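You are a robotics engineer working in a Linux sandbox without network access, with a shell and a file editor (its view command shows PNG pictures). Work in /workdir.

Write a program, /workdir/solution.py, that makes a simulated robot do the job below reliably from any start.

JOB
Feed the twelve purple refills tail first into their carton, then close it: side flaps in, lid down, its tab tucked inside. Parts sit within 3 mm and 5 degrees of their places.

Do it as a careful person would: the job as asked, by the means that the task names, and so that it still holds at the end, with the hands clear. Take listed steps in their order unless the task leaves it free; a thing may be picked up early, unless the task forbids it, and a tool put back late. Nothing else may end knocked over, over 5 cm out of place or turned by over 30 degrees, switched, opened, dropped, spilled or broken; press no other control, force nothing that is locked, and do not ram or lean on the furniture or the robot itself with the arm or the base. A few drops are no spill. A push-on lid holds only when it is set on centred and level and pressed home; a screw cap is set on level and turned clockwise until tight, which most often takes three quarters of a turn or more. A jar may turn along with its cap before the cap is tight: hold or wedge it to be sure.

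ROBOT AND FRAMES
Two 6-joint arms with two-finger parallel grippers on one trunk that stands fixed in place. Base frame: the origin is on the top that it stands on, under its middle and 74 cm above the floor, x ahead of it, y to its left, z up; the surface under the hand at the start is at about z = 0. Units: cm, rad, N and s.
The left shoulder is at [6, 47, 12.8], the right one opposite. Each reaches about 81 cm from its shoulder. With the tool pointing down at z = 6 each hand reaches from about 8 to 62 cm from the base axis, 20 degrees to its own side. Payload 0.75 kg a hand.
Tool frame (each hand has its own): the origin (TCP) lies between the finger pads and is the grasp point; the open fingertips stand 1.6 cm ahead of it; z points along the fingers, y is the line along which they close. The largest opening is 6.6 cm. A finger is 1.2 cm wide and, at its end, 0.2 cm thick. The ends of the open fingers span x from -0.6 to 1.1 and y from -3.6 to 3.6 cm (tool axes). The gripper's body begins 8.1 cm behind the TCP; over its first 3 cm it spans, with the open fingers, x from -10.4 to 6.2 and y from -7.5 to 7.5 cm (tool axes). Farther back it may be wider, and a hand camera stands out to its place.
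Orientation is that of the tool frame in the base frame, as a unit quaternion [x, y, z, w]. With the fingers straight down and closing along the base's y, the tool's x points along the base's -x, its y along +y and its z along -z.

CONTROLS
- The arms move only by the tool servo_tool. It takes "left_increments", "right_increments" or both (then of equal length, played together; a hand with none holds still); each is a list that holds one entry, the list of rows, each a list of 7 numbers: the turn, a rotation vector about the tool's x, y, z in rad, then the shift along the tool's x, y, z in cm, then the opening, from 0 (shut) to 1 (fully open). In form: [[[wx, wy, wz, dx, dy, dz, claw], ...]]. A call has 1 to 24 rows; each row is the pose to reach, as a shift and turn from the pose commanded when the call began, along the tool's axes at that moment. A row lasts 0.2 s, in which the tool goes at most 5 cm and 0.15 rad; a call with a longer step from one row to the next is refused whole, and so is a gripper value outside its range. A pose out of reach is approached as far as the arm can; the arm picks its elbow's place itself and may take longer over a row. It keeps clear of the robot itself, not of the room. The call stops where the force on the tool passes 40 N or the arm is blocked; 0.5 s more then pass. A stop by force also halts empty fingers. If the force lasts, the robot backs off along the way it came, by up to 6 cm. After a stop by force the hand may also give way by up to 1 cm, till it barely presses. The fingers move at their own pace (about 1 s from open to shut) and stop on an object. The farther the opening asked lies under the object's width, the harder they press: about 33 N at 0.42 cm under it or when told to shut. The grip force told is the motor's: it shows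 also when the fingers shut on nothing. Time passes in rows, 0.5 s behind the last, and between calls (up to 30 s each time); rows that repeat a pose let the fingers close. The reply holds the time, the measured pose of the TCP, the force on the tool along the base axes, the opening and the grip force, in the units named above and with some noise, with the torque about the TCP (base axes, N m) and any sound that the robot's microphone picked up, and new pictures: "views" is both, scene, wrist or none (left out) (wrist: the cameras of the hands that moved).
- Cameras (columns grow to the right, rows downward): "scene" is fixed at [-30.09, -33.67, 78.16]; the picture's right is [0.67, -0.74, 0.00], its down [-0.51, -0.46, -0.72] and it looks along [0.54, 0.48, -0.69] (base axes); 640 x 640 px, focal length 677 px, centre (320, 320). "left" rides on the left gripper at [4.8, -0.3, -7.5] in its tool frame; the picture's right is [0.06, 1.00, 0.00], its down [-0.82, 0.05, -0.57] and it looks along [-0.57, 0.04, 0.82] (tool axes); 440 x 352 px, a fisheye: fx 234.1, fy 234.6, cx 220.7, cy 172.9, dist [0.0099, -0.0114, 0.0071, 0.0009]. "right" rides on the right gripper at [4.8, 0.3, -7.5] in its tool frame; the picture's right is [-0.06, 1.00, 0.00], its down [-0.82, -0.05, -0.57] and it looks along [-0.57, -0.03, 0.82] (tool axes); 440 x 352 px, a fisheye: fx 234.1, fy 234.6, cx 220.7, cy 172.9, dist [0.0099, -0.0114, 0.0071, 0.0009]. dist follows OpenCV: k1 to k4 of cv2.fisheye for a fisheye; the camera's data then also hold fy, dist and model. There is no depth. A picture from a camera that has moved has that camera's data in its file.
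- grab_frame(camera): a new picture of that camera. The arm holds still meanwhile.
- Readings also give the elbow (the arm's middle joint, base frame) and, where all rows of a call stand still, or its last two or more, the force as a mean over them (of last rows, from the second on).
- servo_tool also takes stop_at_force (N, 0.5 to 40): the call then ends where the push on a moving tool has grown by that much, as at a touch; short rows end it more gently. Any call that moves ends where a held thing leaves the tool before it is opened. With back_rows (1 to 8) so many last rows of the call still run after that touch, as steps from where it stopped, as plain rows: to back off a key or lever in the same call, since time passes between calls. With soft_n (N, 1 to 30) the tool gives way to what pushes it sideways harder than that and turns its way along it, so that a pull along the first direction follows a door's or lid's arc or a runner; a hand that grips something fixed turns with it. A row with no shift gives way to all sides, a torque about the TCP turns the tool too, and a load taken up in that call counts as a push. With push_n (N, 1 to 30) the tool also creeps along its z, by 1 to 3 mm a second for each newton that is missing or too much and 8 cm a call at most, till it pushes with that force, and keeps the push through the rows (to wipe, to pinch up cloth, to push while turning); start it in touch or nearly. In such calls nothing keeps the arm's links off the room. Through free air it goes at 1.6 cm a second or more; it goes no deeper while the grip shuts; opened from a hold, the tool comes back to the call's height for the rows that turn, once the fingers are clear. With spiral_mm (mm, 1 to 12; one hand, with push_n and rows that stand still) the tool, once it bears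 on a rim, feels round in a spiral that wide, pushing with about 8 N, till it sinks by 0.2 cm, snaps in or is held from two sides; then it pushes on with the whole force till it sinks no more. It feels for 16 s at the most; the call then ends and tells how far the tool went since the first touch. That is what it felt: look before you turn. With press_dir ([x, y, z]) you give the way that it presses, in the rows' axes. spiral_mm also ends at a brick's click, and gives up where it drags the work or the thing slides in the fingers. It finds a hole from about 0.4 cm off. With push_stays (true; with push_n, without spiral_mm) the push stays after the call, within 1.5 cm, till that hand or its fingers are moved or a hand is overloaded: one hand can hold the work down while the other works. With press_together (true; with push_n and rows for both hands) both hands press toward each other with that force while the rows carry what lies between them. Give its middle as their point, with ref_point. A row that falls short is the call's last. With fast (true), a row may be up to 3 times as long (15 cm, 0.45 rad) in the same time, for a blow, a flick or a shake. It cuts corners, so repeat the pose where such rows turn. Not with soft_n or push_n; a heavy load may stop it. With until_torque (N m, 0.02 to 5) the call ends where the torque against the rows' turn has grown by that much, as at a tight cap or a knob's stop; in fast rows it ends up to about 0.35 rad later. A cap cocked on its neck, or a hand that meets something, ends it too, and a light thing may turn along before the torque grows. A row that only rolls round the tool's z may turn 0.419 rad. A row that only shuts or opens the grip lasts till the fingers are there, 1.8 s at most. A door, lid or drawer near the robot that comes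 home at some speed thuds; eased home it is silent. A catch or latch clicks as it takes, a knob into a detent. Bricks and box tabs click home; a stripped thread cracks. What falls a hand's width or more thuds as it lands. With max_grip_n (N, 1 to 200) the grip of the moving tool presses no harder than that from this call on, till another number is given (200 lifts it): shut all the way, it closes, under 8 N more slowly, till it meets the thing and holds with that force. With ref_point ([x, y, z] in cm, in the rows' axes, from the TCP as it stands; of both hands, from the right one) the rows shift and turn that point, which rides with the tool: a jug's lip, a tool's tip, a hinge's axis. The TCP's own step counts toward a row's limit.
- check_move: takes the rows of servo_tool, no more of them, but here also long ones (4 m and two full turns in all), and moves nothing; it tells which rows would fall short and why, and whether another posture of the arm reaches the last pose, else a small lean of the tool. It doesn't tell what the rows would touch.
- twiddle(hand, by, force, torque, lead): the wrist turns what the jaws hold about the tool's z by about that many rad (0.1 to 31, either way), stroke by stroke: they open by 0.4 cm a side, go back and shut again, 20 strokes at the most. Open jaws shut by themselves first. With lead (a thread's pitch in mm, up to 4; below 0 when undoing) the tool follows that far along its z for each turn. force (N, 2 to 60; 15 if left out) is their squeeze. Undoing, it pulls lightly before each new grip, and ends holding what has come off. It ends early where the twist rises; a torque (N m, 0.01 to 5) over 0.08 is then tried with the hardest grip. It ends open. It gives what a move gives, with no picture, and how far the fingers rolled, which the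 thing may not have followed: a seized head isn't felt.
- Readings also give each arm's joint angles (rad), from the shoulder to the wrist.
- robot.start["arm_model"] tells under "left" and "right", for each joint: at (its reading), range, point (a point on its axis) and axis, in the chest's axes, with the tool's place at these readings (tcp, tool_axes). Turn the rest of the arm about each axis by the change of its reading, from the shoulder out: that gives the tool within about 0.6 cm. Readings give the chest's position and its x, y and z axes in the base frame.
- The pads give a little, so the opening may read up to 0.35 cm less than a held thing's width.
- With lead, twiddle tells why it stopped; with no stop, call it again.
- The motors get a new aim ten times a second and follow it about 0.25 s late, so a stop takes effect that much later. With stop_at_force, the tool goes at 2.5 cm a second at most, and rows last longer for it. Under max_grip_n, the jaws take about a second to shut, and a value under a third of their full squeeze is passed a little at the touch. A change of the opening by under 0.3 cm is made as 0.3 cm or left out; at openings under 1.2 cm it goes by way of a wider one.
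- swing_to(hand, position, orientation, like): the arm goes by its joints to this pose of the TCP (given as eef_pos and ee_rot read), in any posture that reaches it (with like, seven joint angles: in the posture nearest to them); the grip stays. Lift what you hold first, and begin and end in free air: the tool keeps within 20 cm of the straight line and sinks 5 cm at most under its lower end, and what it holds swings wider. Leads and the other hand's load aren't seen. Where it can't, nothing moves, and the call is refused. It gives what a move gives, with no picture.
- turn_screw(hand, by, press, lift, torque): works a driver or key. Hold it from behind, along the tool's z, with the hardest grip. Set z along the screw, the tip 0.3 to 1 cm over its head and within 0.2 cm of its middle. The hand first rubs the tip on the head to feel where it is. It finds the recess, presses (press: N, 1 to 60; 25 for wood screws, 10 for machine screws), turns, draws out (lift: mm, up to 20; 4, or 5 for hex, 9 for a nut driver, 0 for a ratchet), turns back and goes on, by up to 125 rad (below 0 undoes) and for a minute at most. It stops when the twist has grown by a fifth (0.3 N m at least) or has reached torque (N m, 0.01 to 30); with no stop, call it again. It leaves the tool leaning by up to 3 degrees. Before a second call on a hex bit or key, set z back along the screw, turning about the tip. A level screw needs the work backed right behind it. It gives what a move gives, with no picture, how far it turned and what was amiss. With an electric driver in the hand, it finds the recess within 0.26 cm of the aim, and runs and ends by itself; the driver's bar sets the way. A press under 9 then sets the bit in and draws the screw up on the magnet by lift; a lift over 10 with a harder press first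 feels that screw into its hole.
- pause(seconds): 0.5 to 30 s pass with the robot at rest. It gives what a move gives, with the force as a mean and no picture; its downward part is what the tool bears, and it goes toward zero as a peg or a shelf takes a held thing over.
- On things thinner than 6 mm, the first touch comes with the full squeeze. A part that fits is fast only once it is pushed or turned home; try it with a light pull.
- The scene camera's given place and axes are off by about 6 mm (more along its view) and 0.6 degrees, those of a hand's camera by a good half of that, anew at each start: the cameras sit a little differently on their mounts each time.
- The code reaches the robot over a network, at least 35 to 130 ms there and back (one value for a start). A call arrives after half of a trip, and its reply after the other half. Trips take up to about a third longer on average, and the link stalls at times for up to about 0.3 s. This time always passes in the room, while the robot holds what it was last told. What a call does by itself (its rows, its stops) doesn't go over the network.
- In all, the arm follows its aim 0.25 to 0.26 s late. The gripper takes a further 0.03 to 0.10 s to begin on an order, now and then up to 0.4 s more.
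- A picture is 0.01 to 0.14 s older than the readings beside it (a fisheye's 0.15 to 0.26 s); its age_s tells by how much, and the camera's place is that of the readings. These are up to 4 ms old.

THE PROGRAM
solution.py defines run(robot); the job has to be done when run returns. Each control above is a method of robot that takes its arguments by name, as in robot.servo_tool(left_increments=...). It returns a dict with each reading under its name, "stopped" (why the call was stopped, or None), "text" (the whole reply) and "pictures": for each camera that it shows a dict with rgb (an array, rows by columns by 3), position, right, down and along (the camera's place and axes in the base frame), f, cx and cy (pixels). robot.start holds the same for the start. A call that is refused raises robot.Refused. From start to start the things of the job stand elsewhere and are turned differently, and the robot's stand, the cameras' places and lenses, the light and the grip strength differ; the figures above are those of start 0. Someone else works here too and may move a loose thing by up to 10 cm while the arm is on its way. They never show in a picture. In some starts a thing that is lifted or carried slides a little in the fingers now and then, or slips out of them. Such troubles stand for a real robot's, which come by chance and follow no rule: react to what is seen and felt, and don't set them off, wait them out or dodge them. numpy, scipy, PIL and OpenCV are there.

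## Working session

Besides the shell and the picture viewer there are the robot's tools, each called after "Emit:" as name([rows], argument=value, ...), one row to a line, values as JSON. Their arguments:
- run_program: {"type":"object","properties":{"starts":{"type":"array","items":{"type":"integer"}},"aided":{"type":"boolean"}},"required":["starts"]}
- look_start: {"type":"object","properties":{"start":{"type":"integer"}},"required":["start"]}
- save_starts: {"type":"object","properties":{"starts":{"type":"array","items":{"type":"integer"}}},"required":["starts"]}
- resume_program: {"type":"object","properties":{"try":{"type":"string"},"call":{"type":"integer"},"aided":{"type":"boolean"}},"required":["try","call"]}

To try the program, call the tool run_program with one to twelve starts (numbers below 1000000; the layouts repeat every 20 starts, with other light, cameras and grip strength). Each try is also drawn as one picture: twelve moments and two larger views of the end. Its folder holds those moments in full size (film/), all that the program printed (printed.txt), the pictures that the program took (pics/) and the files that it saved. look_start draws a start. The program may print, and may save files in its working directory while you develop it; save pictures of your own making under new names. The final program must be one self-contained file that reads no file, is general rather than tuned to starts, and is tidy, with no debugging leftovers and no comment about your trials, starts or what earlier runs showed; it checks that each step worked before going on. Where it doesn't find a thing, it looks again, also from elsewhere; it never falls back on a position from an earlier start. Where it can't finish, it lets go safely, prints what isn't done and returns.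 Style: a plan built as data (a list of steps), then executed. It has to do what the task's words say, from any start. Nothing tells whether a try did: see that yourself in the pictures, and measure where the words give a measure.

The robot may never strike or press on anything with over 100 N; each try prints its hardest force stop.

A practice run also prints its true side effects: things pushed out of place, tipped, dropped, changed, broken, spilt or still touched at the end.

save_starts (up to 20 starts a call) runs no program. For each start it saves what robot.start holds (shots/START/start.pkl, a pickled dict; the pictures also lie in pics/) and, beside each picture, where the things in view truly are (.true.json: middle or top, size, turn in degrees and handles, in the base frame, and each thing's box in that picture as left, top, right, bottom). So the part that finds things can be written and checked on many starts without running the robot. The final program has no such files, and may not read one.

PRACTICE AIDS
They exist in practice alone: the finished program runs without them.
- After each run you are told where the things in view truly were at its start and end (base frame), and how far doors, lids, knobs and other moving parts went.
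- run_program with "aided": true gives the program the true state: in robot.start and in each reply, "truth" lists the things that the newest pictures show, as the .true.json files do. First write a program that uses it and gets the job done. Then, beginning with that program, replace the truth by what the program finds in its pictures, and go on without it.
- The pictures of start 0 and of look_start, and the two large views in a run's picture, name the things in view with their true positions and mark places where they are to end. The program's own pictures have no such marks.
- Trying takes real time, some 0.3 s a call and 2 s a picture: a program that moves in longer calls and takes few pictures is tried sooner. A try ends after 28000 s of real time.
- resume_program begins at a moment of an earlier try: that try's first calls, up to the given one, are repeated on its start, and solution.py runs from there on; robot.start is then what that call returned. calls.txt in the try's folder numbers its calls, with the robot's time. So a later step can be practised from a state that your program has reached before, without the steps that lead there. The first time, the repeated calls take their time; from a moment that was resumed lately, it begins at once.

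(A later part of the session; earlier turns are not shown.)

```bash
cd /workdir; cat src/a_geo.py src/b_board.py
```

```text
"""Feeds twelve refills into their carton and closes it.

All poses are given in the frame of the work board: its origin is on the table under the carton,
x points to the lid's hinge, y along the racks, z up. Lengths are in cm.
"""
import copy
from collections import namedtuple
from contextlib import suppress

import cv2
import numpy as np
from scipy.linalg import block_diag
from scipy.ndimage import map_coordinates
from scipy.spatial.distance import cdist
from scipy.spatial.transform import Rotation

# ---------------------------------------------------------------- geometry


def unit(v):
    return np.asarray(v, float) / np.linalg.norm(v)


def turn(rotvec):
    return cv2.Rodrigues(np.asarray(rotvec, float))[0]


def turn_of(R):
    return Rotation.from_matrix(R).as_rotvec()


def axes(z, x):
    z = unit(z)
    x = unit(np.asarray(x, float) - z * np.dot(x, z))
    return np.stack([x, np.cross(z, x), z], 1)


class Camera:
    """A pinhole or fisheye camera at position p with axes R (right, down, along)."""

    def __init__(self, picture):
        self.rgb = picture["rgb"]
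        self.p = np.array(picture["position"], float)
        self.R = axes(picture["along"], picture["right"])
        self.f = np.array([picture["f"], picture.get("fy", picture["f"])], float)
        self.c = np.array([picture["cx"], picture["cy"]], float)
        self.k = np.array(picture["dist"], float) if picture.get("model") == "fisheye" else None

    def at(self, p, R):
        other = copy.copy(self)
        other.p, other.R = p, R
        return other

    def nudged(self, step):
        return self.at(self.p + step[:3], turn(step[3:]) @ self.R)

    def _bulge(self, angle):
        return np.polyval([*self.k[::-1], 1], angle * angle)

    def project(self, points):
        q = (np.asarray(points, float) - self.p) @ self.R
        if self.k is None:
            return q[..., :2] / q[..., 2:] * self.f + self.c
        r = np.linalg.norm(q[..., :2], axis=-1, keepdims=True) + 1e-12
        angle = np.arctan2(r, q[..., 2:])
        return q[..., :2] / r * angle * self._bulge(angle) * self.f + self.c

    def rays(self, pixels):
        m = (np.asarray(pixels, float) - self.c) / self.f
        if self.k is None:
            d = np.concatenate([m, np.ones_like(m[..., :1])], -1)
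        else:
            r = np.linalg.norm(m, axis=-1, keepdims=True) + 1e-12
            angle = r
            for _ in range(5):
                angle = r / self._bulge(angle)
            d = np.concatenate([m / r * np.sin(angle), np.cos(angle)], -1)
        return d @ self.R.T / np.linalg.norm(d, axis=-1, keepdims=True)

    def normals(self, points, tangents):
        """Pixels of points on edges, the edges' normals there, and their pixels per cm."""
        uv = self.project(points)
        t = (self.project(points + 0.02 * tangents) - uv) / 0.02
        scale = np.linalg.norm(t, axis=1) + 1e-9
        return uv, np.stack([-t[:, 1], t[:, 0]], 1) / scale[:, None], scale

    def slopes(self, points, normals):
        """How far points move along their normals in the picture as the camera is nudged."""
        uv = self.project(points)
        return np.stack([((self.nudged(e * 1e-4).project(points) - uv) * normals).sum(1) / 1e-4
                         for e in np.eye(6)], 1)


def sample(image, uv):
    return map_coordinates(image, [uv[..., 1], uv[..., 0]], order=1, mode="nearest")


def blurred(image, sigma=0.7):
    return cv2.GaussianBlur(image.astype(np.float32), (0, 0), sigma)


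def warmth(rgb):
    """Red less blue: high on wood, low on the mat."""
    image = blurred(rgb)
    return image[..., 0] - image[..., 2]


def steepest_rise(image, uv, normals, reach):
    """Offset along each normal of the steepest rise of the image, and its height."""
    s = np.arange(-reach - 1, reach + 1.01, 0.5)
    profile = sample(image, uv[:, None] + s[None, :, None] * normals[:, None])
    rise, s = profile[:, 4:] - profile[:, :-4], s[2:-2]
    j = np.clip((rise * (1 - 0.3 * (s / reach) ** 2)).argmax(1), 1, len(s) - 2)
    a, b, c = (rise[np.arange(len(j)), j + i] for i in (-1, 0, 1))
    return s[j] + 0.5 * np.clip(0.5 * (a - c) / np.minimum(a - 2 * b + c, -1e-6), -1, 1), b


def robust_step(slopes, offsets, scale, stiffness, strain):
    """The step that explains the offsets, outliers aside, against a prior already off by strain."""
    step = np.zeros(slopes.shape[1])
    for _ in range(8):
        w = 1 / (1 + ((offsets - slopes @ step) / scale) ** 2)
        step = np.linalg.solve(slopes.T @ (slopes * w[:, None]) + stiffness,
                               slopes.T @ (w * offsets) - stiffness @ strain)
    return step, offsets - slopes @ step


# ---------------------------------------------------------------- the work board

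RIM, HALF_X = 20.1, 2.27                   # the carton's mouth
LID, TAB = 4.1, 1.3                        # lengths from the creases
LENGTH = 18.0                              # of a refill
RACK, SLOT_FOOT = 6.02, 1.3                # a rack's top, and the floor of its slots
SLOTS = [(x, side * y) for y in (22.5, 18.0, 13.5) for x in (-4.0, 4.0) for side in (1, -1)]

# The mat, the carton's holder and the four racks, as pairs of opposite corners.
BLOCKS = np.array([((-8.37, -26.86, 0.829), (8.37, 26.86, 0.83)),
                   ((-3.83, -4.22, 0.83), (3.83, 4.22, 6.97))]
                  + [((x - 1.62, y - 7.21, 0.83), (x + 1.62, y + 7.21, RACK))
                     for x in (-4, 4) for y in (-18, 18)])
CARTON = [((-2.5, -2.85, 6), (2.5, 2.85, 20.2)), ((-2.1, -3.7, 20), (2.3, 3.7, 22)),
          ((2, -2.8, 20), (3.4, 2.8, 22.5)), ((3, -2.8, 21.5), (5.3, 2.8, 25))]
EDGE_NOISE = 1.5                           # px, allowing for errors that neighbours share
EDGE_BIAS = 0.48                           # px by which wood bleeds into the mat


def block_edges(step):
    """Points along all edges of the blocks, their directions and their blocks' numbers."""
    rows = []
    for i, (low, high) in enumerate(BLOCKS):
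        for a in range(3):
            u, v = (a + 1) % 3, (a + 2) % 3
            n = max(1, int((high[a] - low[a]) / step))
            for pu in (low[u], high[u]):
                for pv in (low[v], high[v]):
                    part = np.zeros((n, 7))
                    part[:, a] = low[a] + (high[a] - low[a]) * (np.arange(n) + 0.5) / n
                    part[:, u], part[:, v], part[:, 3 + a], part[:, 6] = pu, pv, 1, i
                    rows.append(part)
    rows = np.concatenate(rows)
    return rows[:, :3], rows[:, 3:6], rows[:, 6].astype(int)


EDGES = block_edges(0.6)


def first_hit(origin, rays, boxes):
    """The number of the box that each ray meets first (-1: none), and the distance."""
    d = np.where(abs(rays) < 1e-9, 1e-9, rays)[:, None, :]
    a, b = (boxes[None, :, 0] - origin) / d, (boxes[None, :, 1] - origin) / d
    near, far = np.minimum(a, b).max(-1), np.maximum(a, b).min(-1)
    t = np.where((near < far) & (near > 0), near, 1e3)
    return np.where(t.min(1) < 1e3, t.argmin(1), -1), t.min(1)


def solids(slots):
    """The blocks and all that stands on them and may hide them."""
    refills = [((x - 0.3, y - 1.45, 6), (x + 0.3, y + 1.45, 19.4)) for x, y in slots]
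    return np.concatenate([BLOCKS, np.array(CARTON + refills, float)])


def outline(camera, slots, free):
    """Edge points at which wood borders on the mat in this view, with normals toward the wood."""
    points, tangents, block = EDGES
    low, high = BLOCKS[block, 0], BLOCKS[block, 1]
    facing = ((points <= low + 1e-6) & (camera.p < low)) | ((points >= high - 1e-6) & (camera.p > high))
    uv, n, scale = camera.normals(points, tangents)
    keep = np.where(block == 0, points[:, 2] >= high[:, 2] - 1e-6, facing.sum(1) == 1)
    keep &= ((points - camera.p) @ camera.R[:, 2] > 1) & (scale > 0.6)
    keep &= ((uv > 4) & (uv < np.array(free.shape[::-1]) - 5)).all(1) & (sample(free, uv) > 0.5)
    points, uv, n, block, facing = points[keep], uv[keep], n[keep], block[keep], facing[keep]
    ahead, behind = (first_hit(camera.p, camera.rays(uv + s * n), solids(slots))[0] for s in (2.5, -2.5))
    keep = (ahead == 0) != (behind == 0)
    keep &= np.where(ahead == 0, behind, ahead) == np.where(block == 0, -1, block)
    n = n * np.where(ahead == 0, -1, 1)[:, None]
    inward = camera.rays(uv + 2 * n)
    beside = camera.p + inward * first_hit(camera.p, inward, BLOCKS)[1][:, None]
    keep &= (block == 0) | ((abs(beside - points) * facing).sum(1) < 0.01)
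    return points[keep], uv[keep], n[keep]


def contrast(image, free, uv, normals, gap):
    """Mean rise of the image across many candidate outlines at once."""
    def pick(source, q):
        return source[np.clip(q[..., 1] + 0.5, 0, source.shape[0] - 1).astype(int),
                      np.clip(q[..., 0] + 0.5, 0, source.shape[1] - 1).astype(int)]
    rise = pick(image, uv + gap * normals) - pick(image, uv - gap * normals)
    limit = 0.5 * np.ptp(np.percentile(image, [10, 90]))
    return (np.clip(rise, -limit, limit) * pick(free, uv)).mean(-1)


def aim(camera, slots, free, span):
    """Turns the camera, by up to span degrees about each axis, onto the board's outline."""
    points, uv, n = (a[::2] for a in outline(camera, slots, np.ones_like(free)))
    if len(points) < 20:
        return camera
    steps = np.radians(np.arange(-span, span + 0.01, 1.0))
    grid = np.array([(a, b, c) for a in steps for b in steps for c in steps[::2]])
    flow = np.stack([(camera.nudged(np.r_[0, 0, 0, camera.R @ e * 0.02]).project(points) - uv) / 0.02
                     for e in np.eye(3)], -1)
    score = contrast(blurred(warmth(camera.rgb), 1.5), free, uv + np.einsum("nij,gj->gni", flow, grid), n, 3)
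    return camera.nudged(np.r_[0, 0, 0, camera.R @ grid[score.argmax()]])


def fit_board(camera, slots, free, prior, stiffness):
    """The camera laid onto the outline, the share of it that matches, and how firmly it holds."""
    image = warmth(camera.rgb)
    for reach in (8, 5, 3, 2, 2, 2):
        points, uv, n = outline(camera, slots, free)
        if len(points) < 40:
            return camera, 0.0, None
        offset, rise = steepest_rise(image, uv, n, reach)
        good = rise > max(2.0, 0.25 * np.percentile(rise, 75))
        strain = np.r_[camera.p - prior.p, turn_of(camera.R @ prior.R.T)]
        slopes = camera.slopes(points[good], n[good])
        step, rest = robust_step(slopes, offset[good] - EDGE_BIAS, max(0.5, reach / 4), stiffness, strain)
        camera = camera.nudged(step)
    slopes = slopes[abs(rest) < 0.7]
    return camera, len(slopes) / len(points), slopes.T @ slopes


def find_board(camera, slots, known=None):
    """The scene camera placed in the board's frame, or None. Known is where it was placed last."""
    free = np.ones(camera.rgb.shape[:2], np.float32)
    image = blurred(warmth(camera.rgb), 2.5)
    middle = np.array([24.0, 0, 0])
    shifts = np.array([(x, y, 0) for x in np.arange(-16, 16.1) for y in np.arange(-20, 20.1)])
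    guesses = []
    for yaw in np.radians(np.arange(-30, 31, 3)):
        R = turn([0, 0, yaw])
        view = camera.at(R.T @ (camera.p - middle), R.T @ camera.R)
        points, _, n = (a[::2] for a in outline(view, slots, free))
        if len(points) > 20:
            score = contrast(image, free, view.project(points + (shifts @ R)[:, None]), n, 4)
            guesses.append((score.max(), view.at(view.p - shifts[score.argmax()] @ R, view.R)))
    views = [view for _, view in sorted(guesses, key=lambda guess: -guess[0])[:3]]
    if known is not None:
        views.append(camera.at(known.p, known.R))
    fits = [fit_board(view, slots, free, view, np.diag([0.1] * 3 + [30.0] * 3)) for view in views]
    view, match, _ = max(fits, key=lambda fit: fit[1], default=(None, 0, None))
    return view if match > 0.45 else None


def board_frame(camera, view):
    """The board's origin and axes in the base frame, from one camera placed in both frames."""
    R = camera.R @ view.R.T
    origin = camera.p - R @ view.p
    ray = unit(origin - camera.p)
    return origin - ray * origin[2] / ray[2], turn([0, 0, turn_of(R)[2]])


def colours(camera, points):
    """The picture's colours at a grid of points."""
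    uv = camera.project(points).astype(np.float32)
    return cv2.remap(blurred(camera.rgb, 0.6), uv[..., 0], uv[..., 1], cv2.INTER_LINEAR)


def swing_of(view, head, up):
    """The turn about x by which a refill hangs out of line, from its stripes; None where none shows."""
    angles = np.radians(np.arange(-15, 15.01, 0.25))
    down, across = np.meshgrid(np.arange(5, 17, 0.15), np.arange(-2.2, 2.21, 0.1), indexing="ij")
    stripes = []
    for angle in angles:
        u = turn([angle, 0, 0]) @ up
        face = np.log(colours(view, head - down[..., None] * u + across[..., None] * np.cross(u, [1, 0, 0])) + 8)
        stripes.append(abs(np.median(np.diff(face, axis=1), axis=0)).sum() / 3)
    return angles[np.argmax(stripes)] if max(stripes) > 1.4 else None


def at_rim(x, y):
    return np.stack(np.broadcast_arrays(x, y, RIM), -1)


def patch(camera, xs, ys):
    """The colour of a rectangle at the height of the rim, relative to that of the mat."""
    here, mat = (np.median(colours(camera, at_rim(np.linspace(*x, 8)[:, None], np.linspace(*y, 8))), axis=(0, 1))
                 for x, y in ((xs, ys), ((-0.5, 0.5), (4.8, 5.5))))
    return (here + 1) / (mat + 1)


def lid_angle(camera):
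    """How far the lid stands open, in degrees. Seen from above, a raised lid widens from its hinge."""
    if patch(camera, (-1, 1.5), (-2, 1)).mean() < 1.7:
        return 90.0
    x = np.arange(-1.5, 2.1, 0.06)
    start, slope = (a.reshape(-1, 1) for a in np.meshgrid(np.arange(1.3, 3.2, 0.02), np.arange(-0.1, 0.6, 0.005)))
    y = start + slope * (HALF_X - x)
    width = widening = 0
    for side in (1, -1):
        inner, outer = (np.sqrt(colours(camera, at_rim(x, side * (y + gap)))) for gap in (-0.06, 0.06))
        best = np.linalg.norm((outer - inner).mean(1), axis=-1).argmax()
        width, widening = width + start[best, 0], widening + slope[best, 0]
    return np.degrees(np.arctan2(widening * (camera.p[2] - RIM), width + widening * (HALF_X - camera.p[0])))


def flap_shows(camera, side):
    """Whether, seen from above, plain card lies beside the mouth where the bluish mat should show."""
    red, _, blue = patch(camera, (0.6, 1.4), (3.25 * side, 3.5 * side))
    return red > 1.14 * blue
```

```bash
cd /workdir; cat src/c_arm.py
```

```text
# ---------------------------------------------------------------- the arms

OPENING = 6.6
# A finger's outline as its hand's camera sees it, wide open, in the tool frame.
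FINGER = np.array([[1.852, 5.299, -3.171], [0.858, 3.332, 1.637], [-0.105, 3.286, 1.532], [-2.067, 3.772, -4.5]])
TIP = np.array([-0.1, 0, 1.55])            # the lowest corner of the shut fingers
POSTURE = [0.8, -0.4, 0, 2.0, 0.5, 0.9, 2.3]
DEAD_BAND = np.array([4, 8, 5.5, 3.5, 3.5, 3.5]) * 1e-3   # rad that a joint trails its aim by friction
SAG = 1.0                  # by which a hand hangs under its aim


class Trouble(Exception):
    """A step could not be done."""


class Dropped(Trouble):
    """The refill has left the fingers."""


def fit_fingers(given, brightness):
    """A hand camera laid onto the outline of its open fingers, and the share of the worse one that matches."""
    points, tangents = [], []
    for side in (1, -1):
        corners = FINGER * [1, side, 1]
        for i, (first, last, count) in enumerate([(0.05, 0.92, 14), (0.25, 0.75, 5), (0.04, 0.95, 24)]):
            edge = corners[i + 1] - corners[i]
            points += [corners[i] + t * edge for t in np.linspace(first, last, count)]
            tangents += [side * unit(edge)] * count
    points, tangents = np.array(points), np.array(tangents)
    stiffness = np.diag(1 / np.array([0.9, 0.9, 1.2, 0.0105, 0.0105, 0.0105]) ** 2)
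    strain = np.zeros(6)
    for reach in (20, 12, 6, 3, 2):
        camera = given.nudged(strain)
        uv, n, _ = camera.normals(points, tangents)
        offset, rise = steepest_rise(np.sqrt(brightness), uv, n, reach)
        good = rise > 0.3 * np.median(rise)
        step, rest = robust_step(camera.slopes(points[good], n[good]), offset[good],
                                 max(0.5, reach / 5), stiffness, strain)
        strain = strain + step
    good[good] = abs(rest) < 0.7
    return given.nudged(strain), good.reshape(2, -1).mean(1).min()


def past_fingers(mount, width):
    """1 where a hand's camera sees past its own fingers, else 0."""
    height, breadth = mount.rgb.shape[:2]
    free = np.ones((height, breadth), np.uint8)
    for side, far in ((1, breadth + 50), (-1, -50)):
        a, b, c, d = (FINGER - [0, (OPENING - width) / 2, 0]) * [1, side, 1]
        uv = mount.project([a, (a + b) / 2, b, c, d, d + 0.45 * (d - c)])
        corners = np.vstack([[far, uv[0, 1] - 12], uv[0] - [0, 10], uv[1:],
                             [uv[-1, 0], height + 50], [far, height + 50]])
        cv2.fillPoly(free, [np.round(corners).astype(np.int32)], 0)
    return cv2.erode(free, np.ones((9, 9), np.uint8)).astype(np.float32)


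class Offsets:
    """How far a hand truly is from its readings (a shift and a turn, base frame).

    This is a smooth function of the hand's pose, learnt from all its pictures as a Gaussian
    process. The board may drift meanwhile; its age counts how far it may have done so.
    """

    SPREAD = np.diag(np.array([1.2, 1.2, 1.2, 0.05, 0.05, 0.05]) ** 2)
    DRIFT = np.diag(np.array([0.01, 0.01, 0, 0, 0, 0.0002]) ** 2)

    def __init__(self):
        self.seen, self.firmness, self.pull = np.zeros((0, 13)), [], []
        self.weights, self.gain = np.zeros(0), np.zeros((0, 0))

    @staticmethod
    def key(p, R, age):
        return np.r_[p / 40, R.ravel() / 1.8, age][None]

    def kernel(self, a, b):
        d = cdist(a[:, :12], b[:, :12])
        smooth = 1 + np.exp(-d * d / 2) + 0.003 * np.exp(-3 * d)
        return np.kron(smooth, self.SPREAD) + np.kron(np.minimum.outer(a[:, 12], b[:, 12]), self.DRIFT)

    def mean(self, key):
        return self.kernel(key, self.seen) @ self.weights

    def doubt(self, key):
        k = self.kernel(key, self.seen)
        return self.kernel(key, key) - k @ self.gain @ k.T

    def learn(self, key, offset, firmness):
        """Takes in the offset that a picture gave when weighed against what was known."""
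        self.pull.append(firmness @ offset + np.linalg.solve(self.doubt(key), offset - self.mean(key)))
        self.firmness.append(firmness)
        self.seen = np.vstack([self.seen, key])
        firm = block_diag(*self.firmness)
        inverse = np.linalg.inv(np.eye(len(firm)) + firm @ self.kernel(self.seen, self.seen))
        self.weights, self.gain = inverse @ np.concatenate(self.pull), inverse @ firm


class Arm:
    """One arm, steered in the board's frame. Its camera tells how far the readings are off."""

    def __init__(self, cell, name):
        self.cell, self.name = cell, name
        self.side = 1 if name == "left" else -1
        start = cell.robot.start
        self.model = {key: np.array(value) for key, value in start["arm_model"][name].items()}
        camera, (p, R) = Camera(start["pictures"][name]), self.reading()
        self.given = self.mount = camera.at(R.T @ (camera.p - p), R.T @ camera.R)
        self.brightest = blurred(camera.rgb).mean(2)
        self.offsets = Offsets()
        self.aim, self.slack, self.opening = self.reading(), np.zeros(6), OPENING
        self.meant = None          # where the last move led, had nothing held the tool back
        self.load = None

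    def reading(self):
        state = self.cell.state
        return (np.array(state[self.name + "_eef_pos"], float),
                Rotation.from_quat(state[self.name + "_ee_rot"]).as_matrix())

    def width(self):
        return self.cell.state[self.name + "_grip_width"]

    def joints(self):
        return np.array(self.cell.state[self.name + "_joint angles"], float)

    def pose(self):
        """Where the tool truly is on the board."""
        p, R = self.reading()
        offset = self.offsets.mean(Offsets.key(p, R, self.cell.age))
        return self.cell.axes.T @ (p + offset[:3] - self.cell.origin), self.cell.axes.T @ turn(offset[3:]) @ R

    def as_read(self, p, R):
        """What the readings are where the tool truly is at this pose on the board."""
        true = read = self.cell.origin + self.cell.axes @ p, self.cell.axes @ R
        for _ in range(3):
            offset = self.offsets.mean(Offsets.key(*read, self.cell.age))
            read = true[0] - offset[:3], turn(-offset[3:]) @ true[1]
        return read

    def tilted(self, tilt, roll=0.0):
        """Fingers closing along x, leaning by tilt toward this arm, their ends swung to +x by roll."""
        s, c = np.sin(np.radians(tilt)), np.cos(np.radians(tilt))
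        return turn([0, -np.radians(roll), 0]) @ axes([0, -self.side * s, -c], [0, -self.side * c, s])

    def jacobian(self, joints):
        model, R, t, lines = self.model, np.eye(3), np.zeros(3), []
        for axis, point, angle in zip(model["axis"], model["point"], joints - model["at"]):
            lines.append((R @ axis, R @ point + t))
            step = turn(axis * angle)
            t, R = t + R @ (point - step @ point), R @ step
        tcp = R @ model["tcp"] + t
        return np.array([np.r_[np.cross(a, tcp - o), a] for a, o in lines if a.any()]).T

    def aims(self, start, way, speed, least=1):
        """Aims that lead the tool from start (as read) along the way, each joint's friction allowed for."""
        joints = self.joints()
        driven = self.model["axis"].any(1)
        p, R = start
        lead, lead_turn, slack = self.aim[0] - p, self.aim[1] @ R.T, self.slack
        for goal, goal_R in (self.as_read(*pose) for pose in way):
            step = np.r_[goal - p, turn_of(goal_R @ R.T)]
            count = max(least, int(max(np.linalg.norm(step[:3]) / speed, np.linalg.norm(step[3:]) / 0.1)) + 1)
            for _ in range(count):
                p, R = p + step[:3] / count, turn(step[3:] / count) @ R
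                J = self.jacobian(joints)
                change = np.linalg.lstsq(J, step / count, rcond=1e-4)[0]
                joints[driven] += change
                slack = np.where(abs(change) * count > 0.001, DEAD_BAND * np.sign(change), slack)
                extra = J @ (slack - self.slack)
                yield p + lead + extra[:3], turn(extra[3:]) @ lead_turn @ R, slack

    def play(self, aims, openings=None, **options):
        """Sends the aims, with an opening in cm for each; False where card sliding off a finger cut that short."""
        steps = list(zip(aims, openings or [self.opening] * len(aims)))
        for i in range(0, len(steps), 24):
            p0, R0 = self.aim
            part = steps[i:i + 24]
            rows = [np.r_[turn_of(R0.T @ R), R0.T @ (p - p0), opening / OPENING].tolist() for (p, R, _), opening in part]
            stopped = self.cell.call("servo_tool", **{self.name + "_increments": [rows]}, **options)["stopped"]
            (p, R, self.slack), self.opening = part[-1]
            self.aim = self.reading() if stopped else (p, R)
            if stopped:
                self.meant = self.pose()
                if "held thing" not in stopped:
                    raise Trouble(stopped)
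                if self.load is not None:
                    raise Dropped("the refill has slipped out")
                arm = self.cell.arms["left" if "left hand" in stopped else "right"]
                arm.aim = p, R = arm.reading()
                arm.play([(p + [0, 0, SAG], R, arm.slack)] * 2)
                return False
        return True

    def move(self, *way, speed=2.5, opening=None, **options):
        """Goes through the poses (position, axes) at speed cm a row."""
        if opening is not None:
            self.opening = opening
        aims = list(self.aims(self.reading(), way, speed))
        self.meant = way[-1]
        if not self.play(aims + aims[-1:], **options):
            self.move(way[-1], speed=speed)

    def glide(self, pose, opening=0.0, pressing=False, **options):
        """Goes slowly to the pose, the opening in step. A pressing tool does not make up for its lag."""
        aims = list(self.aims(self.as_read(*self.meant) if pressing else self.reading(), [pose], 1.0, 6))
        openings = np.linspace(self.opening, opening, len(aims) + 1)[1:].tolist()
        self.meant = pose
        if not self.play(aims + aims[-1:], openings + [opening], **options):
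            self.move(pose, speed=0.5)

    def miss(self, pose):
        """How far the tool is from the pose, in cm, a turn counted at 15 cm from it."""
        p, R = self.pose()
        return max(np.linalg.norm(p - pose[0]), 15 * np.linalg.norm(turn_of(pose[1] @ R.T)))

    def settle(self, pose, within=0.12, tries=3):
        for _ in range(tries):
            if self.miss(pose) < within:
                break
            self.move(pose, speed=1.5)
        self.meant = pose

    def creep(self, point, goal):
        """Edges a point of the tool frame to an x and y by shoulder and elbow, which slip least."""
        for _ in range(16):
            p, R = self.pose()
            gap = goal - (p + R @ point)[:2]
            if abs(gap).max() < 0.07:
                break
            J = self.jacobian(self.joints())[:, [0, 2]]
            motion = self.cell.axes.T @ (J[:3] + np.cross(J[3:].T, self.reading()[1] @ point).T)
            change = np.linalg.solve(motion[:2], gap)
            change = np.where(abs(change) > 0.001, np.clip(change, -0.003, 0.003), 0)
            slack = self.slack.copy()
            slack[[0, 2]] = np.where(change, DEAD_BAND[[0, 2]] * np.sign(change), slack[[0, 2]])
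            step = J @ (change + 0.3 * (slack - self.slack)[[0, 2]])
            self.play([(self.aim[0] + step[:3], turn(step[3:]) @ self.aim[1], slack)] * 2)

    def grip(self, opening, rows=4, **options):
        self.opening = opening
        self.play([(*self.aim, self.slack)] * rows, **options)

    def swing(self, pose):
        p, R = self.as_read(*pose)
        self.cell.call("swing_to", hand=self.name, position=p.tolist(), like=POSTURE,
                       orientation=Rotation.from_matrix(R).as_quat().tolist())
        self.cell.call("pause", seconds=1)
        self.aim, self.slack = (p, R), np.zeros(6)

    def calibrate(self):
        """Finds how the camera sits on the hand. Only the fingers stay dark in all pictures."""
        self.brightest = np.maximum(self.brightest, blurred(self.camera().rgb).mean(2))
        self.mount, match = fit_fingers(self.given, self.brightest)
        if match < 0.7:
            raise Trouble(f"the {self.name} hand's camera does not make out its fingers")

    def camera(self):
        """A new picture, placed on the board by the readings."""
        p, R = self.pose()
        return Camera(self.cell.picture(self.name)).at(p + R @ self.mount.p, R @ self.mount.R)

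    def locate(self):
        """Corrects the readings by a picture of the board; returns the camera, or None."""
        cell, guess = self.cell, self.camera()
        p, R = self.reading()
        key, free = Offsets.key(p, R, cell.age), past_fingers(self.mount, self.width())
        to_nudge = np.kron(np.eye(2), cell.axes.T)
        to_nudge[:3, 3:] = cell.axes.T @ np.cross(np.eye(3), R @ self.mount.p).T
        doubt = to_nudge @ self.offsets.doubt(key) @ to_nudge.T
        span = min(9, int(np.degrees(3 * np.sqrt(doubt.diagonal()[3:].max()))))
        start = aim(guess, cell.slots, free, span) if span > 1 else guess
        camera, match, firmness = fit_board(start, cell.slots, free, guess, EDGE_NOISE ** 2 * np.linalg.inv(doubt))
        if match < 0.6:
            return None
        true_R = cell.axes @ camera.R @ self.mount.R.T
        offset = np.r_[cell.origin + cell.axes @ camera.p - true_R @ self.mount.p - p, turn_of(true_R @ R.T)]
        self.offsets.learn(key, offset, to_nudge.T @ firmness @ to_nudge / EDGE_NOISE ** 2)
        cell.age += 1
        return camera

    def look(self):
        """Like locate, for places where the hand must not go on unless it has seen the board."""
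        camera = self.locate() or self.locate()
        if camera is None:
            raise Trouble(f"the {self.name} hand's camera does not find the board")
        return camera


class Cell:
    """The robot, its newest readings and what is known of the board."""

    def __init__(self, robot):
        self.robot, self.state = robot, dict(robot.start)
        self.origin, self.axes, self.view = np.zeros(3), np.eye(3), None
        self.slots, self.age = list(SLOTS), 0
        self.arms = {name: Arm(self, name) for name in ("left", "right")}

    def call(self, control, **arguments):
        reply = getattr(self.robot, control)(**arguments)
        self.state.update(reply)
        return reply

    def picture(self, camera):
        return self.call("grab_frame", camera=camera)["pictures"][camera]

    def survey(self):
        """A new scene picture placed in the board's frame, which follows the board where that has moved."""
        camera, known = Camera(self.picture("scene")), self.view
        view = find_board(camera, self.slots, known)
        if view is None:
            return known and camera.at(known.p, known.R)
        ends = np.array([[0, 22, 6], [0, -22, 6]])
        moved = known is not None and abs(view.project(ends) - known.project(ends)).max() > 2.5
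        if known is None or moved:
            self.view, (self.origin, self.axes) = view, board_frame(camera, view)
        if moved:
            self.age += 2500
            raise Trouble("the board has moved")
        return view
```

```bash
cd /workdir; cat src/e83.py src/e88.py src/y_lean.py src/y_fill.py src/z_dbg.py; cat st.sh mk.sh vw.py
```

```text
GRASP=19.5
def pick(arm):
    slot = next((slot for slot in arm.cell.slots if slot[1] * arm.side > 0), None)
    x, y = slot[0], abs(slot[1])
    over, head = steep(arm, x, y + 0.7, 22.3), steep(arm, x, y + 0.7, GRASP)
    arm.move(steep(arm, x, y, 26), over, opening=2.6)
    arm.cell.survey()
    arm.look()
    arm.settle(over, 0.3, 1)
    arm.move(head, speed=1.2)
    arm.settle(head, 0.15, 2)
    arm.look()
    arm.grip(0, 5)
    arm.load = Load(arm, slot)
    p, R = arm.pose()
    arm.load.depth = SLOT_FOOT+LENGTH-(p+R@TIP)[2]
    arm.cell.slots.remove(slot)
    arm.move((p + [0, 0, 6], R), speed=1.2)
def led(arm,pose):
    p,R=arm.as_read(*pose); lead=np.mean(arm.leads[-5:],0)
    return p+lead[:3],turn(lead[3:])@R
Goal=namedtuple('Goal','x y z lean')
INWARD=1.0
def posed(load,tail,lean):
    R=turn([-load.arm.side*np.radians(INWARD),0,0])@load.pose(tail,lean)[1]
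    return np.asarray(tail,float)-R@load.tail,R
def way(load,g):
    arm=load.arm; out=-arm.side
    goal=np.array([g.x+BIAS[arm.name],g.y*out+BIASY[arm.name],g.z]); room=np.clip(g.x+1.85,.1,.8)
    return goal,lambda t,u,back=0:posed(load,goal+[-room*t-back,-out*(.55*u+back),4.5*u],g.lean)
def error(load,g):
    goal,at=way(load,g); return load.where()[0]-goal,np.degrees(turn_of(load.arm.pose()[1]@at(0,0)[1].T))
def stroke(load,g,prev,learn=True):
    arm=load.arm; goal,at=way(load,g); slack=DEAD_BAND*[-1,1,1,1,-1,-1]
    rows=[]
    if prev is not None:
        was=way(load,prev)[1]; rows=[was(0,0,.35),was(.2,.3,.35),was(.7,.7,.25)]
        a,b=was(1,1,.2)[0],at(1,1)[0]; k=2+int(abs(a-b)[1]/.25)
        rows+=[(a+(b-a)*(i+1)/k,at(1,1)[1]) for i in range(k)]+[at(1,1)]*2
    rows+=[at(t,t) for t in (.8,.6,.4,.25,.1,0,0,0)]
    arm.play([(*led(arm,r),slack) for r in rows])
    p,R=arm.reading(); lead=np.r_[arm.aim[0]-p,turn_of(arm.aim[1]@R.T)]
    arm.leads.append(lead)
    log('lead',D.step[12:],arm.name[0],lead[:3],np.degrees(lead[3:]))
def note(load,g,tag):
    arm=load.arm; arm.locate(); dump('stroke %s'%D.step[12:]); tail,up=load.where(); e,off=error(load,g)
    log('ob',D.n,'  held',leans(),'  ',tag,'e',e,off,'mid',(tail+9*up)[:2])
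def lower(load,n):
    arm=load.arm; out=-arm.side; mouth=load.where()[0]; g=goal_of(n,load); prev=None
    first=not hasattr(arm,'leads'); trial=Goal(-.6,1.0,4,0)
    top=way(load,trial if first else g)[1](1,1); end=top[0]+top[1]@load.tail
    for z in (15,11):
        arm.move(load.pose([*(end+(mouth-end)*(z-end[2])/12)[:2],z],0),speed=1)
    arm.move(top,speed=1)
    if first:
        p,R=arm.reading(); arm.leads=[np.r_[arm.aim[0]-p,turn_of(arm.aim[1]@R.T)]]
        for i in range(3): stroke(load,trial,prev); arm.leads=arm.leads[i==0:]; prev=trial
        arm.locate()
    for i in range(12):
        stroke(load,g,prev); prev=g
        for look in (0,1):
            e,off=error(load,g)
            bad=max(abs(e[1])/.15,abs(e[2])/.2,abs(off).max()/.6,abs(off[1])/.25,abs(e[0])/.08)
            good=bad<1+.1*i
            if look or not (good or i==0): break
            note(load,g,'go%d'%i)
        log('all',D.step[12:],arm.name[0],i,e,off)
        if good: break
def _lg(arm, tight):
    load=arm.load; arm.load = None; before=arm.pose()
    arm.grip(0.4,5)
    p, R = arm.pose(); log('all','   opened',p-before[0],np.degrees(turn_of(R@before[1].T)),arm.width(),'tip',p+R@TIP,'depth %.2f'%load.depth)
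    arm.move((p + [0, 0, 1.6], R), speed=.4)
    arm.move(steep(arm, -.3, 0, 24),speed=1)
    arm.move(steep(arm, -.3, 0, 26.5),opening=5.3)
    keep(arm,arm.locate() or arm.camera(),'fill'); log('ob',D.n,D.step[12:],leans())
    arm.move(steep(arm, 0, 12, 27))
_let_go=_lg
def feed(cell, attempt, hand, n):
    arm = cell.arms[hand]; other,=[a for a in cell.arms.values() if a is not arm]
    if abs(other.pose()[0][1]) < 22: park(other)
    if arm.load is None: pick(arm)
    enter(arm.load, np.clip(XS[n]-.8,-1.75,-.3), -0.9 * arm.side)
    lower(arm.load, n)
    let_go(arm, False)
BIAS={'left':-.02,'right':.07}; BIASY={'left':.06,'right':-.06}
XS=[1.63-.652*(k//2)+.13*(-1)**k for k in range(12)]
def goal_of(n,load):
    top=18-load.depth   # from the tail to the fingertip
    return Goal(XS[n],1.55,(20.6 if n<1 else 20.4 if n>9 else 20.1)-top,0.0)
PLAN[4:16]=[Step(f"feed refill {n + 1}", feed, (('left','right')[n%2], n), 2) for n in range(12)]
def put_back(arm): pass
def rods():
    T=[(*(np.array(t['centre'])-D.O),t['tilt']) for t in D.truth if t['name']=='purple ink refill']
    return sorted([r for r in T if abs(r[1])<4],key=lambda r:-r[0])
def pivot():
    for t in D.truth:
        if t['name'].endswith('lid'): return 'c%+.0f%+.0f'%tuple(10*(np.array(t['pivot'])-D.O-[2.1,0,0])[:2])
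    return 'c?'
def leans():
    S=rods()
    return pivot()+' '+' | '.join(' '.join('%.1f:%.0f%s'%(r[0],abs(r[1])*10-10,'' if r[3]==90 else '/%d'%abs(90-r[3])) for r in S if r[1]*s>0) for s in (-1,1))
D.trace=False
def carry_out(cell,step,_c=carry_out):
    if step.words in('look',): state_of(cell,PLAN.index(step)+D.first)
    return _c(cell,step)
fill_only()
def peek(arm,tag,wait=1.0):
    arm.cell.call('pause',seconds=wait); cam=arm.camera(); log('ob',D.n,tag,leans()[:-16]); return cam
def nail(arm,x,z,tilt=32):
    R=arm.tilted(tilt)
    return np.array([x,-.1*arm.side,z])-R@TIP,R
def tipof(arm):
    p,R=arm.pose(); return p+R@TIP
def stroke(arm,x0,d,z=19.2):
    arm.move(nail(arm,x0+.5,21.5),opening=0); arm.locate()
    arm.move(nail(arm,x0,20.2),speed=.5); arm.settle(nail(arm,x0,20.2))
    arm.move(nail(arm,x0,z),speed=.25); peek(arm,'in %s'%tipof(arm),.5)
    a=tipof(arm); goal=a[0]-d
    for k in range(8):
        gap=goal-tipof(arm)[0]
        if gap>-.12: break
        p,R=arm.pose(); arm.move((p+[max(gap,-.6),0,a[2]-.15-tipof(arm)[2]],R),speed=.12)
        log('ob','   ',tipof(arm))
    peek(arm,'pushed %s'%tipof(arm))
    p,R=arm.pose(); arm.move((p+[0,0,1.0],R),speed=.2); peek(arm,'up %s'%tipof(arm))
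def comb(cell,attempt):
    arm=cell.arms['left']
    arm.move(steep(arm,0,4,28),nail(arm,0,24),opening=4); arm.locate(); peek(arm,'begin')
    stroke(arm,.1,.65); stroke(arm,1.05,.35)
    arm.move(nail(arm,0,23)); arm.move(steep(arm,-.5,.5,24.5),opening=5.3); keep(arm,peek(arm,'out'),'fill')
    arm.move(steep(arm,0,4,28),steep(arm,0,12,27)); state_of(cell,17)
PLAN[16:]=[Step('comb',comb,(),1)]

def rods():
    T=[(*(np.array(t['centre'])-D.O),t['tilt'],(t['yaw']+90)%180-90) for t in D.truth if t['name']=='purple ink refill']
    return sorted([r for r in T if abs(r[1])<4],key=lambda r:-r[0])
def pivot():
    for t in D.truth:
        if t['name'].endswith('lid'): return 'c%+.0f%+.0f'%tuple(10*(np.array(t['pivot'])-D.O-[2.1,0,0])[:2])
    return 'c?'
def leans():
    S=rods()
    return pivot()+' '+' '.join('%.1f'%r[0] for r in S)+' lean '+''.join('%d'%min(9,abs(90-r[3])) for r in S)+' y '+''.join('%d'%max(0,round(abs(r[1])*10-10)) for r in S)+' tw '+''.join('%d'%min(9,abs(r[4])) for r in S)

# ---- fill study hooks
import json
_let_go=let_go
def dump(tag):
    if D.truth: log('truth',json.dumps(dict(tag=tag,n=D.n,O=D.O.tolist(),truth=D.truth)))
def let_go(arm,*a,**k):
    arm.cell.picture(arm.name); p,R=arm.pose(); tail,up=arm.load.where() if arm.load else (p*0,p*0)
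    log('release',D.step,arm.name[0],tail,np.degrees(up[:2])); dump('held '+D.step)
    _let_go(arm,*a,**k); dump(D.step)
def close_up(cell,attempt):
    arm=cell.arms['left']
    for y,z in ((-1,27),(0.5,24.5)):
        arm.move(steep(arm,-0.5,y,z+1.5),opening=5.3); arm.move(steep(arm,-0.5,y,z),speed=1); cell.call('pause',seconds=1)
        keep(arm,arm.look(),'fill'); dump('end')
    arm.move(steep(arm,0,0,27),steep(arm,0,12,27))
def fill_only():
    PLAN[16:]=[Step('look',close_up,(),1)]
def fill_and_close():
    PLAN.insert(16,Step('look',close_up,(),1))

# ---- development hooks
import pickle,sys,zlib,base64
np.set_printoptions(precision=2,suppress=True,linewidth=170)
class D: n=0; truth=None; O=None; cell=None; step=''; S=None; first=0; last=99; keep=False; trace=True
def log(name,*a): print(*a,file=open(name+'.txt','a'))
_call=Cell.call
def call(self,control,**a):
    r=_call(self,control,**a); D.n+=1; D.cell=self
    if D.O is None and self.robot.start.get('truth'):
        for t in self.robot.start['truth']:
            if t['name'].endswith('lid'): D.O=np.array([18.8,t['pivot'][1],0])
    if r.get('truth') and control=='grab_frame': D.truth=r['truth']
    if r.get('stopped') and not ('tuck' in D.step and 'held thing' in r['stopped']): print(f'[{D.n}] STOP',D.step,r['stopped'][:70])
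    extra=[l for l in r.get('text','').split('\n') if not l.startswith(('clock','left_','right_','chest','left joints','right joints'))]
    if extra and control!='grab_frame': log('extra',D.n,D.step,extra)
    return r
Cell.call=call
def keep(arm,cam,tag):
    pickle.dump(dict(rgb=cam.rgb,p=cam.p,R=cam.R,f=cam.f,c=cam.c,k=cam.k,arm=arm.name,pose=arm.pose(),mount=(arm.mount.p,arm.mount.R),truth=D.truth,O=D.O,slots=list(arm.cell.slots)),open(f'{D.n:04d}_{arm.name[0]}_{tag}.pkl','wb'))
_locate=Arm.locate
def locate(self):
    p0,R0=self.pose(); cam=_locate(self); p,R=self.pose()
    log('locate',f'[{D.n}] {self.name[0]} {D.step}','LOST' if cam is None else '',p,'jump',p-p0,np.degrees(turn_of(R@R0.T)).round(1))
    return cam
Arm.locate=locate
_above=view_from_above
def view_from_above(arm):
    cam=_above(arm); keep(arm,cam,'top'); log('close',D.n,'TOP %.1f'%lid_angle(cam),flap_shows(cam,1),flap_shows(cam,-1),parts()); return cam
def tips(a):
    p,R=a.pose(); c=R[:,1]*np.sign(R[0,1]); w=a.width()
    return 'F%s B%s w%.2f %.0fN'%((p+R@TIP-c*w/2)[[0,2]]-[0,RIM],(p+R@TIP+c*w/2)[[0,2]]-[0,RIM],w,a.cell.state[a.name+'_gripper_force']) if w>.3 else 'T%s'%((p+R@TIP)-[0,0,RIM])
def parts():
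    if not D.truth: return ''
    d={t['name'][18:]:t for t in D.truth if 'now' in t}
    return ' '.join('%s %g'%(k[:3],v['now']) for k,v in sorted(d.items()))+(' %s'%(np.array(d['lid']['pivot'])-D.O).round(1)[:2] if 'lid' in d else '')
def inside():
    if not D.truth: return ''
    T=[(*(t['centre']-D.O),t['tilt']) for t in D.truth if 'refill' in t['name'] and 'carton' not in t['name'] and abs(t['centre'][1]-D.O[1])<4 and 'board' not in t['name']]
    return ' '.join('(%.1f %.1f|%g%s)'%(t[0],t[1],t[3],' HIGH%.1f'%t[2] if t[2]>10.7 else '') for t in sorted(T,key=lambda t:(t[1]>0,-t[0])))
_glide=Arm.glide
def glide(self,*a,**k):
    ok=_glide(self,*a,**k)
    if D.trace and D.O is not None: self.cell.picture('scene')
    log('close',D.n,self.name[0],sys._getframe(1).f_code.co_name,tips(self),parts()); return ok
Arm.glide=glide
_grip=Arm.grip
def grip(self,*a,**k):
    ok=_grip(self,*a,**k)
    if 'tuck' in D.step and sys._getframe(1).f_code.co_name=='sink_tab':
        if D.trace and D.O is not None: self.cell.picture('scene')
        log('close',D.n,self.name[0],'loosen',tips(self),parts())
    return ok
Arm.grip=grip
_settle=Arm.settle
def settle(self,*a,**k):
    _settle(self,*a,**k)
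    if 'tuck' in D.step and sys._getframe(1).f_code.co_name in('hold_lid','pinch_tab') and self.pose()[0][2]<23.5:
        if D.trace and D.O is not None: self.cell.picture('scene')
        log('close',D.n,self.name[0],'settled',tips(self),parts(),'est %.1f'%lid_under(self.cell.arms['right']))
Arm.settle=settle
_swing_of=swing_of
def swing_of(*a):
    r=_swing_of(*a); log('log',D.n,'swing',r if r is None else round(np.degrees(r),1)); return r
def held(load,tag):
    if not D.truth: return
    tail,up=load.where(); mid=tail+9*up
    T=[(np.array(t['centre'])-D.O,t['tilt']) for t in D.truth if t['name']=='purple ink refill']
    c,tilt=min(T,key=lambda t:np.linalg.norm(t[0]-mid))
    log('held',D.n,D.step,load.arm.name[0],tag,c-mid,tilt,'w %.2f %.0fN'%(load.arm.width(),load.arm.cell.state[load.arm.name+'_gripper_force']))
_inspect=Load.inspect
def inspect(self,view):
    held(self,'mouth'); return _inspect(self,view)
Load.inspect=inspect
_creep=Arm.creep
def creep(self,*a):
    if self.load: held(self.load,'low')
    return _creep(self,*a)
Arm.creep=creep
def state_of(cell,number):
    cam=lambda c:{k:v for k,v in c.__dict__.items() if k!='rgb'}
    d=dict(cell=dict({k:v for k,v in cell.__dict__.items() if k not in('robot','state','arms')},view=cam(cell.view)),O=D.O,n=D.n,number=number,arms={h:dict({k:v for k,v in a.__dict__.items() if k not in('cell','mount','offsets','given','brightest')},
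        mount=cam(a.mount),offsets=(a.offsets.seen,a.offsets.firmness,a.offsets.pull)) for h,a in cell.arms.items()})
    print('STATE',D.n,repr(base64.b85encode(zlib.compress(pickle.dumps(d)))),file=open(f'state_{number}_{D.n}.txt','w'))
def restore(robot,S):
    S=pickle.loads(zlib.decompress(base64.b85decode(S)))
    def cam(d): m=Camera.__new__(Camera); m.__dict__.update(d); m.rgb=np.zeros((352,440,3),np.uint8); return m
    cell=Cell.__new__(Cell); cell.robot=robot; cell.state=dict(robot.start); cell.__dict__.update(S['cell']); cell.view=cam(cell.view); cell.arms={}
    if 'left_eef_pos' not in robot.start: cell.state.update(robot.pause(seconds=.5))
    D.n=S['n']; D.O=S['O']; D.first=S['number']
    for h,s in S['arms'].items():
        a=Arm.__new__(Arm); a.cell=cell; s=dict(s); a.mount=cam(s.pop('mount')); a.offsets=o=Offsets(); o.seen,o.firmness,o.pull=s.pop('offsets'); a.__dict__.update(s); cell.arms[h]=a
        firm=block_diag(*o.firmness); inv=np.linalg.inv(np.eye(len(firm))+firm@o.kernel(o.seen,o.seen)); o.weights,o.gain=inv@np.concatenate(o.pull),inv@firm
    return cell
_carry=carry_out
def carry_out(cell,step):
    number=PLAN.index(step)+D.first; D.step=step.words
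    if number in (4,): state_of(cell,number)
    ok=_carry(cell,step)
    if 4<=number: log('log',D.n,step.words,inside())
    return ok
_run=run
def run(robot):
    global Cell
    if D.S:
        cell=restore(robot,D.S); Cell=lambda robot:cell; del PLAN[:D.first]
    _run(robot); print(parts())
_enter=enter
def enter(load,x,y):
    _move=Arm.move; zs=[]
    def move(self,*a,**k): _move(self,*a,**k); zs.append(round(load.where()[0][2],1))
    Arm.move=move
    try: _enter(load,x,y)
    finally: Arm.move=_move; log('carry',D.step,load.arm.name[0],*zs)
#!/bin/sh
# st.sh run stepnumber -> src/s_state.py ; prints the call number
f=$(ls /workdir/runs/$1/state_$2_*.txt); echo $f
sed 's/^STATE [0-9]* /D.S=/' $f > /workdir/src/s_state.py
#!/bin/sh
cd /workdir/src; cat "$@" > ../solution.py
import sys,pickle,numpy as np,cv2
sys.path.insert(0,'.')
import final_v2 as F
def cam(d):
    c=F.Camera.__new__(F.Camera); c.rgb,c.p,c.R,c.f,c.c,c.k=d['rgb'],d['p'],d['R'],d['f'],d['c'],d['k']; return c
def ortho(c,z=19.5,s=60):
    X,Y=np.meshgrid(np.arange(3,-3,-1/s),np.arange(3.2,-3.2,-1/s),indexing='ij')
    uv=c.project(np.stack([X,Y,X*0+z],-1)).astype(np.float32)
    return cv2.remap(c.rgb,uv[...,0],uv[...,1],cv2.INTER_CUBIC)
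if __name__=='__main__':
    ims=[]
    for f in sys.argv[1:]:
        d=pickle.load(open(f,'rb')); c=cam(d); o=ortho(c); print(f,c.p.round(2))
        o=(255*(o/255.)**.6).astype(np.uint8)
        ims.append(o)
    while len(ims)%3 and len(ims)>3: ims.append(ims[0]*0)
    out=np.vstack([np.hstack(ims[i:i+3]) for i in range(0,len(ims),3)])
    cv2.imwrite('v.png',out[...,::-1])
```

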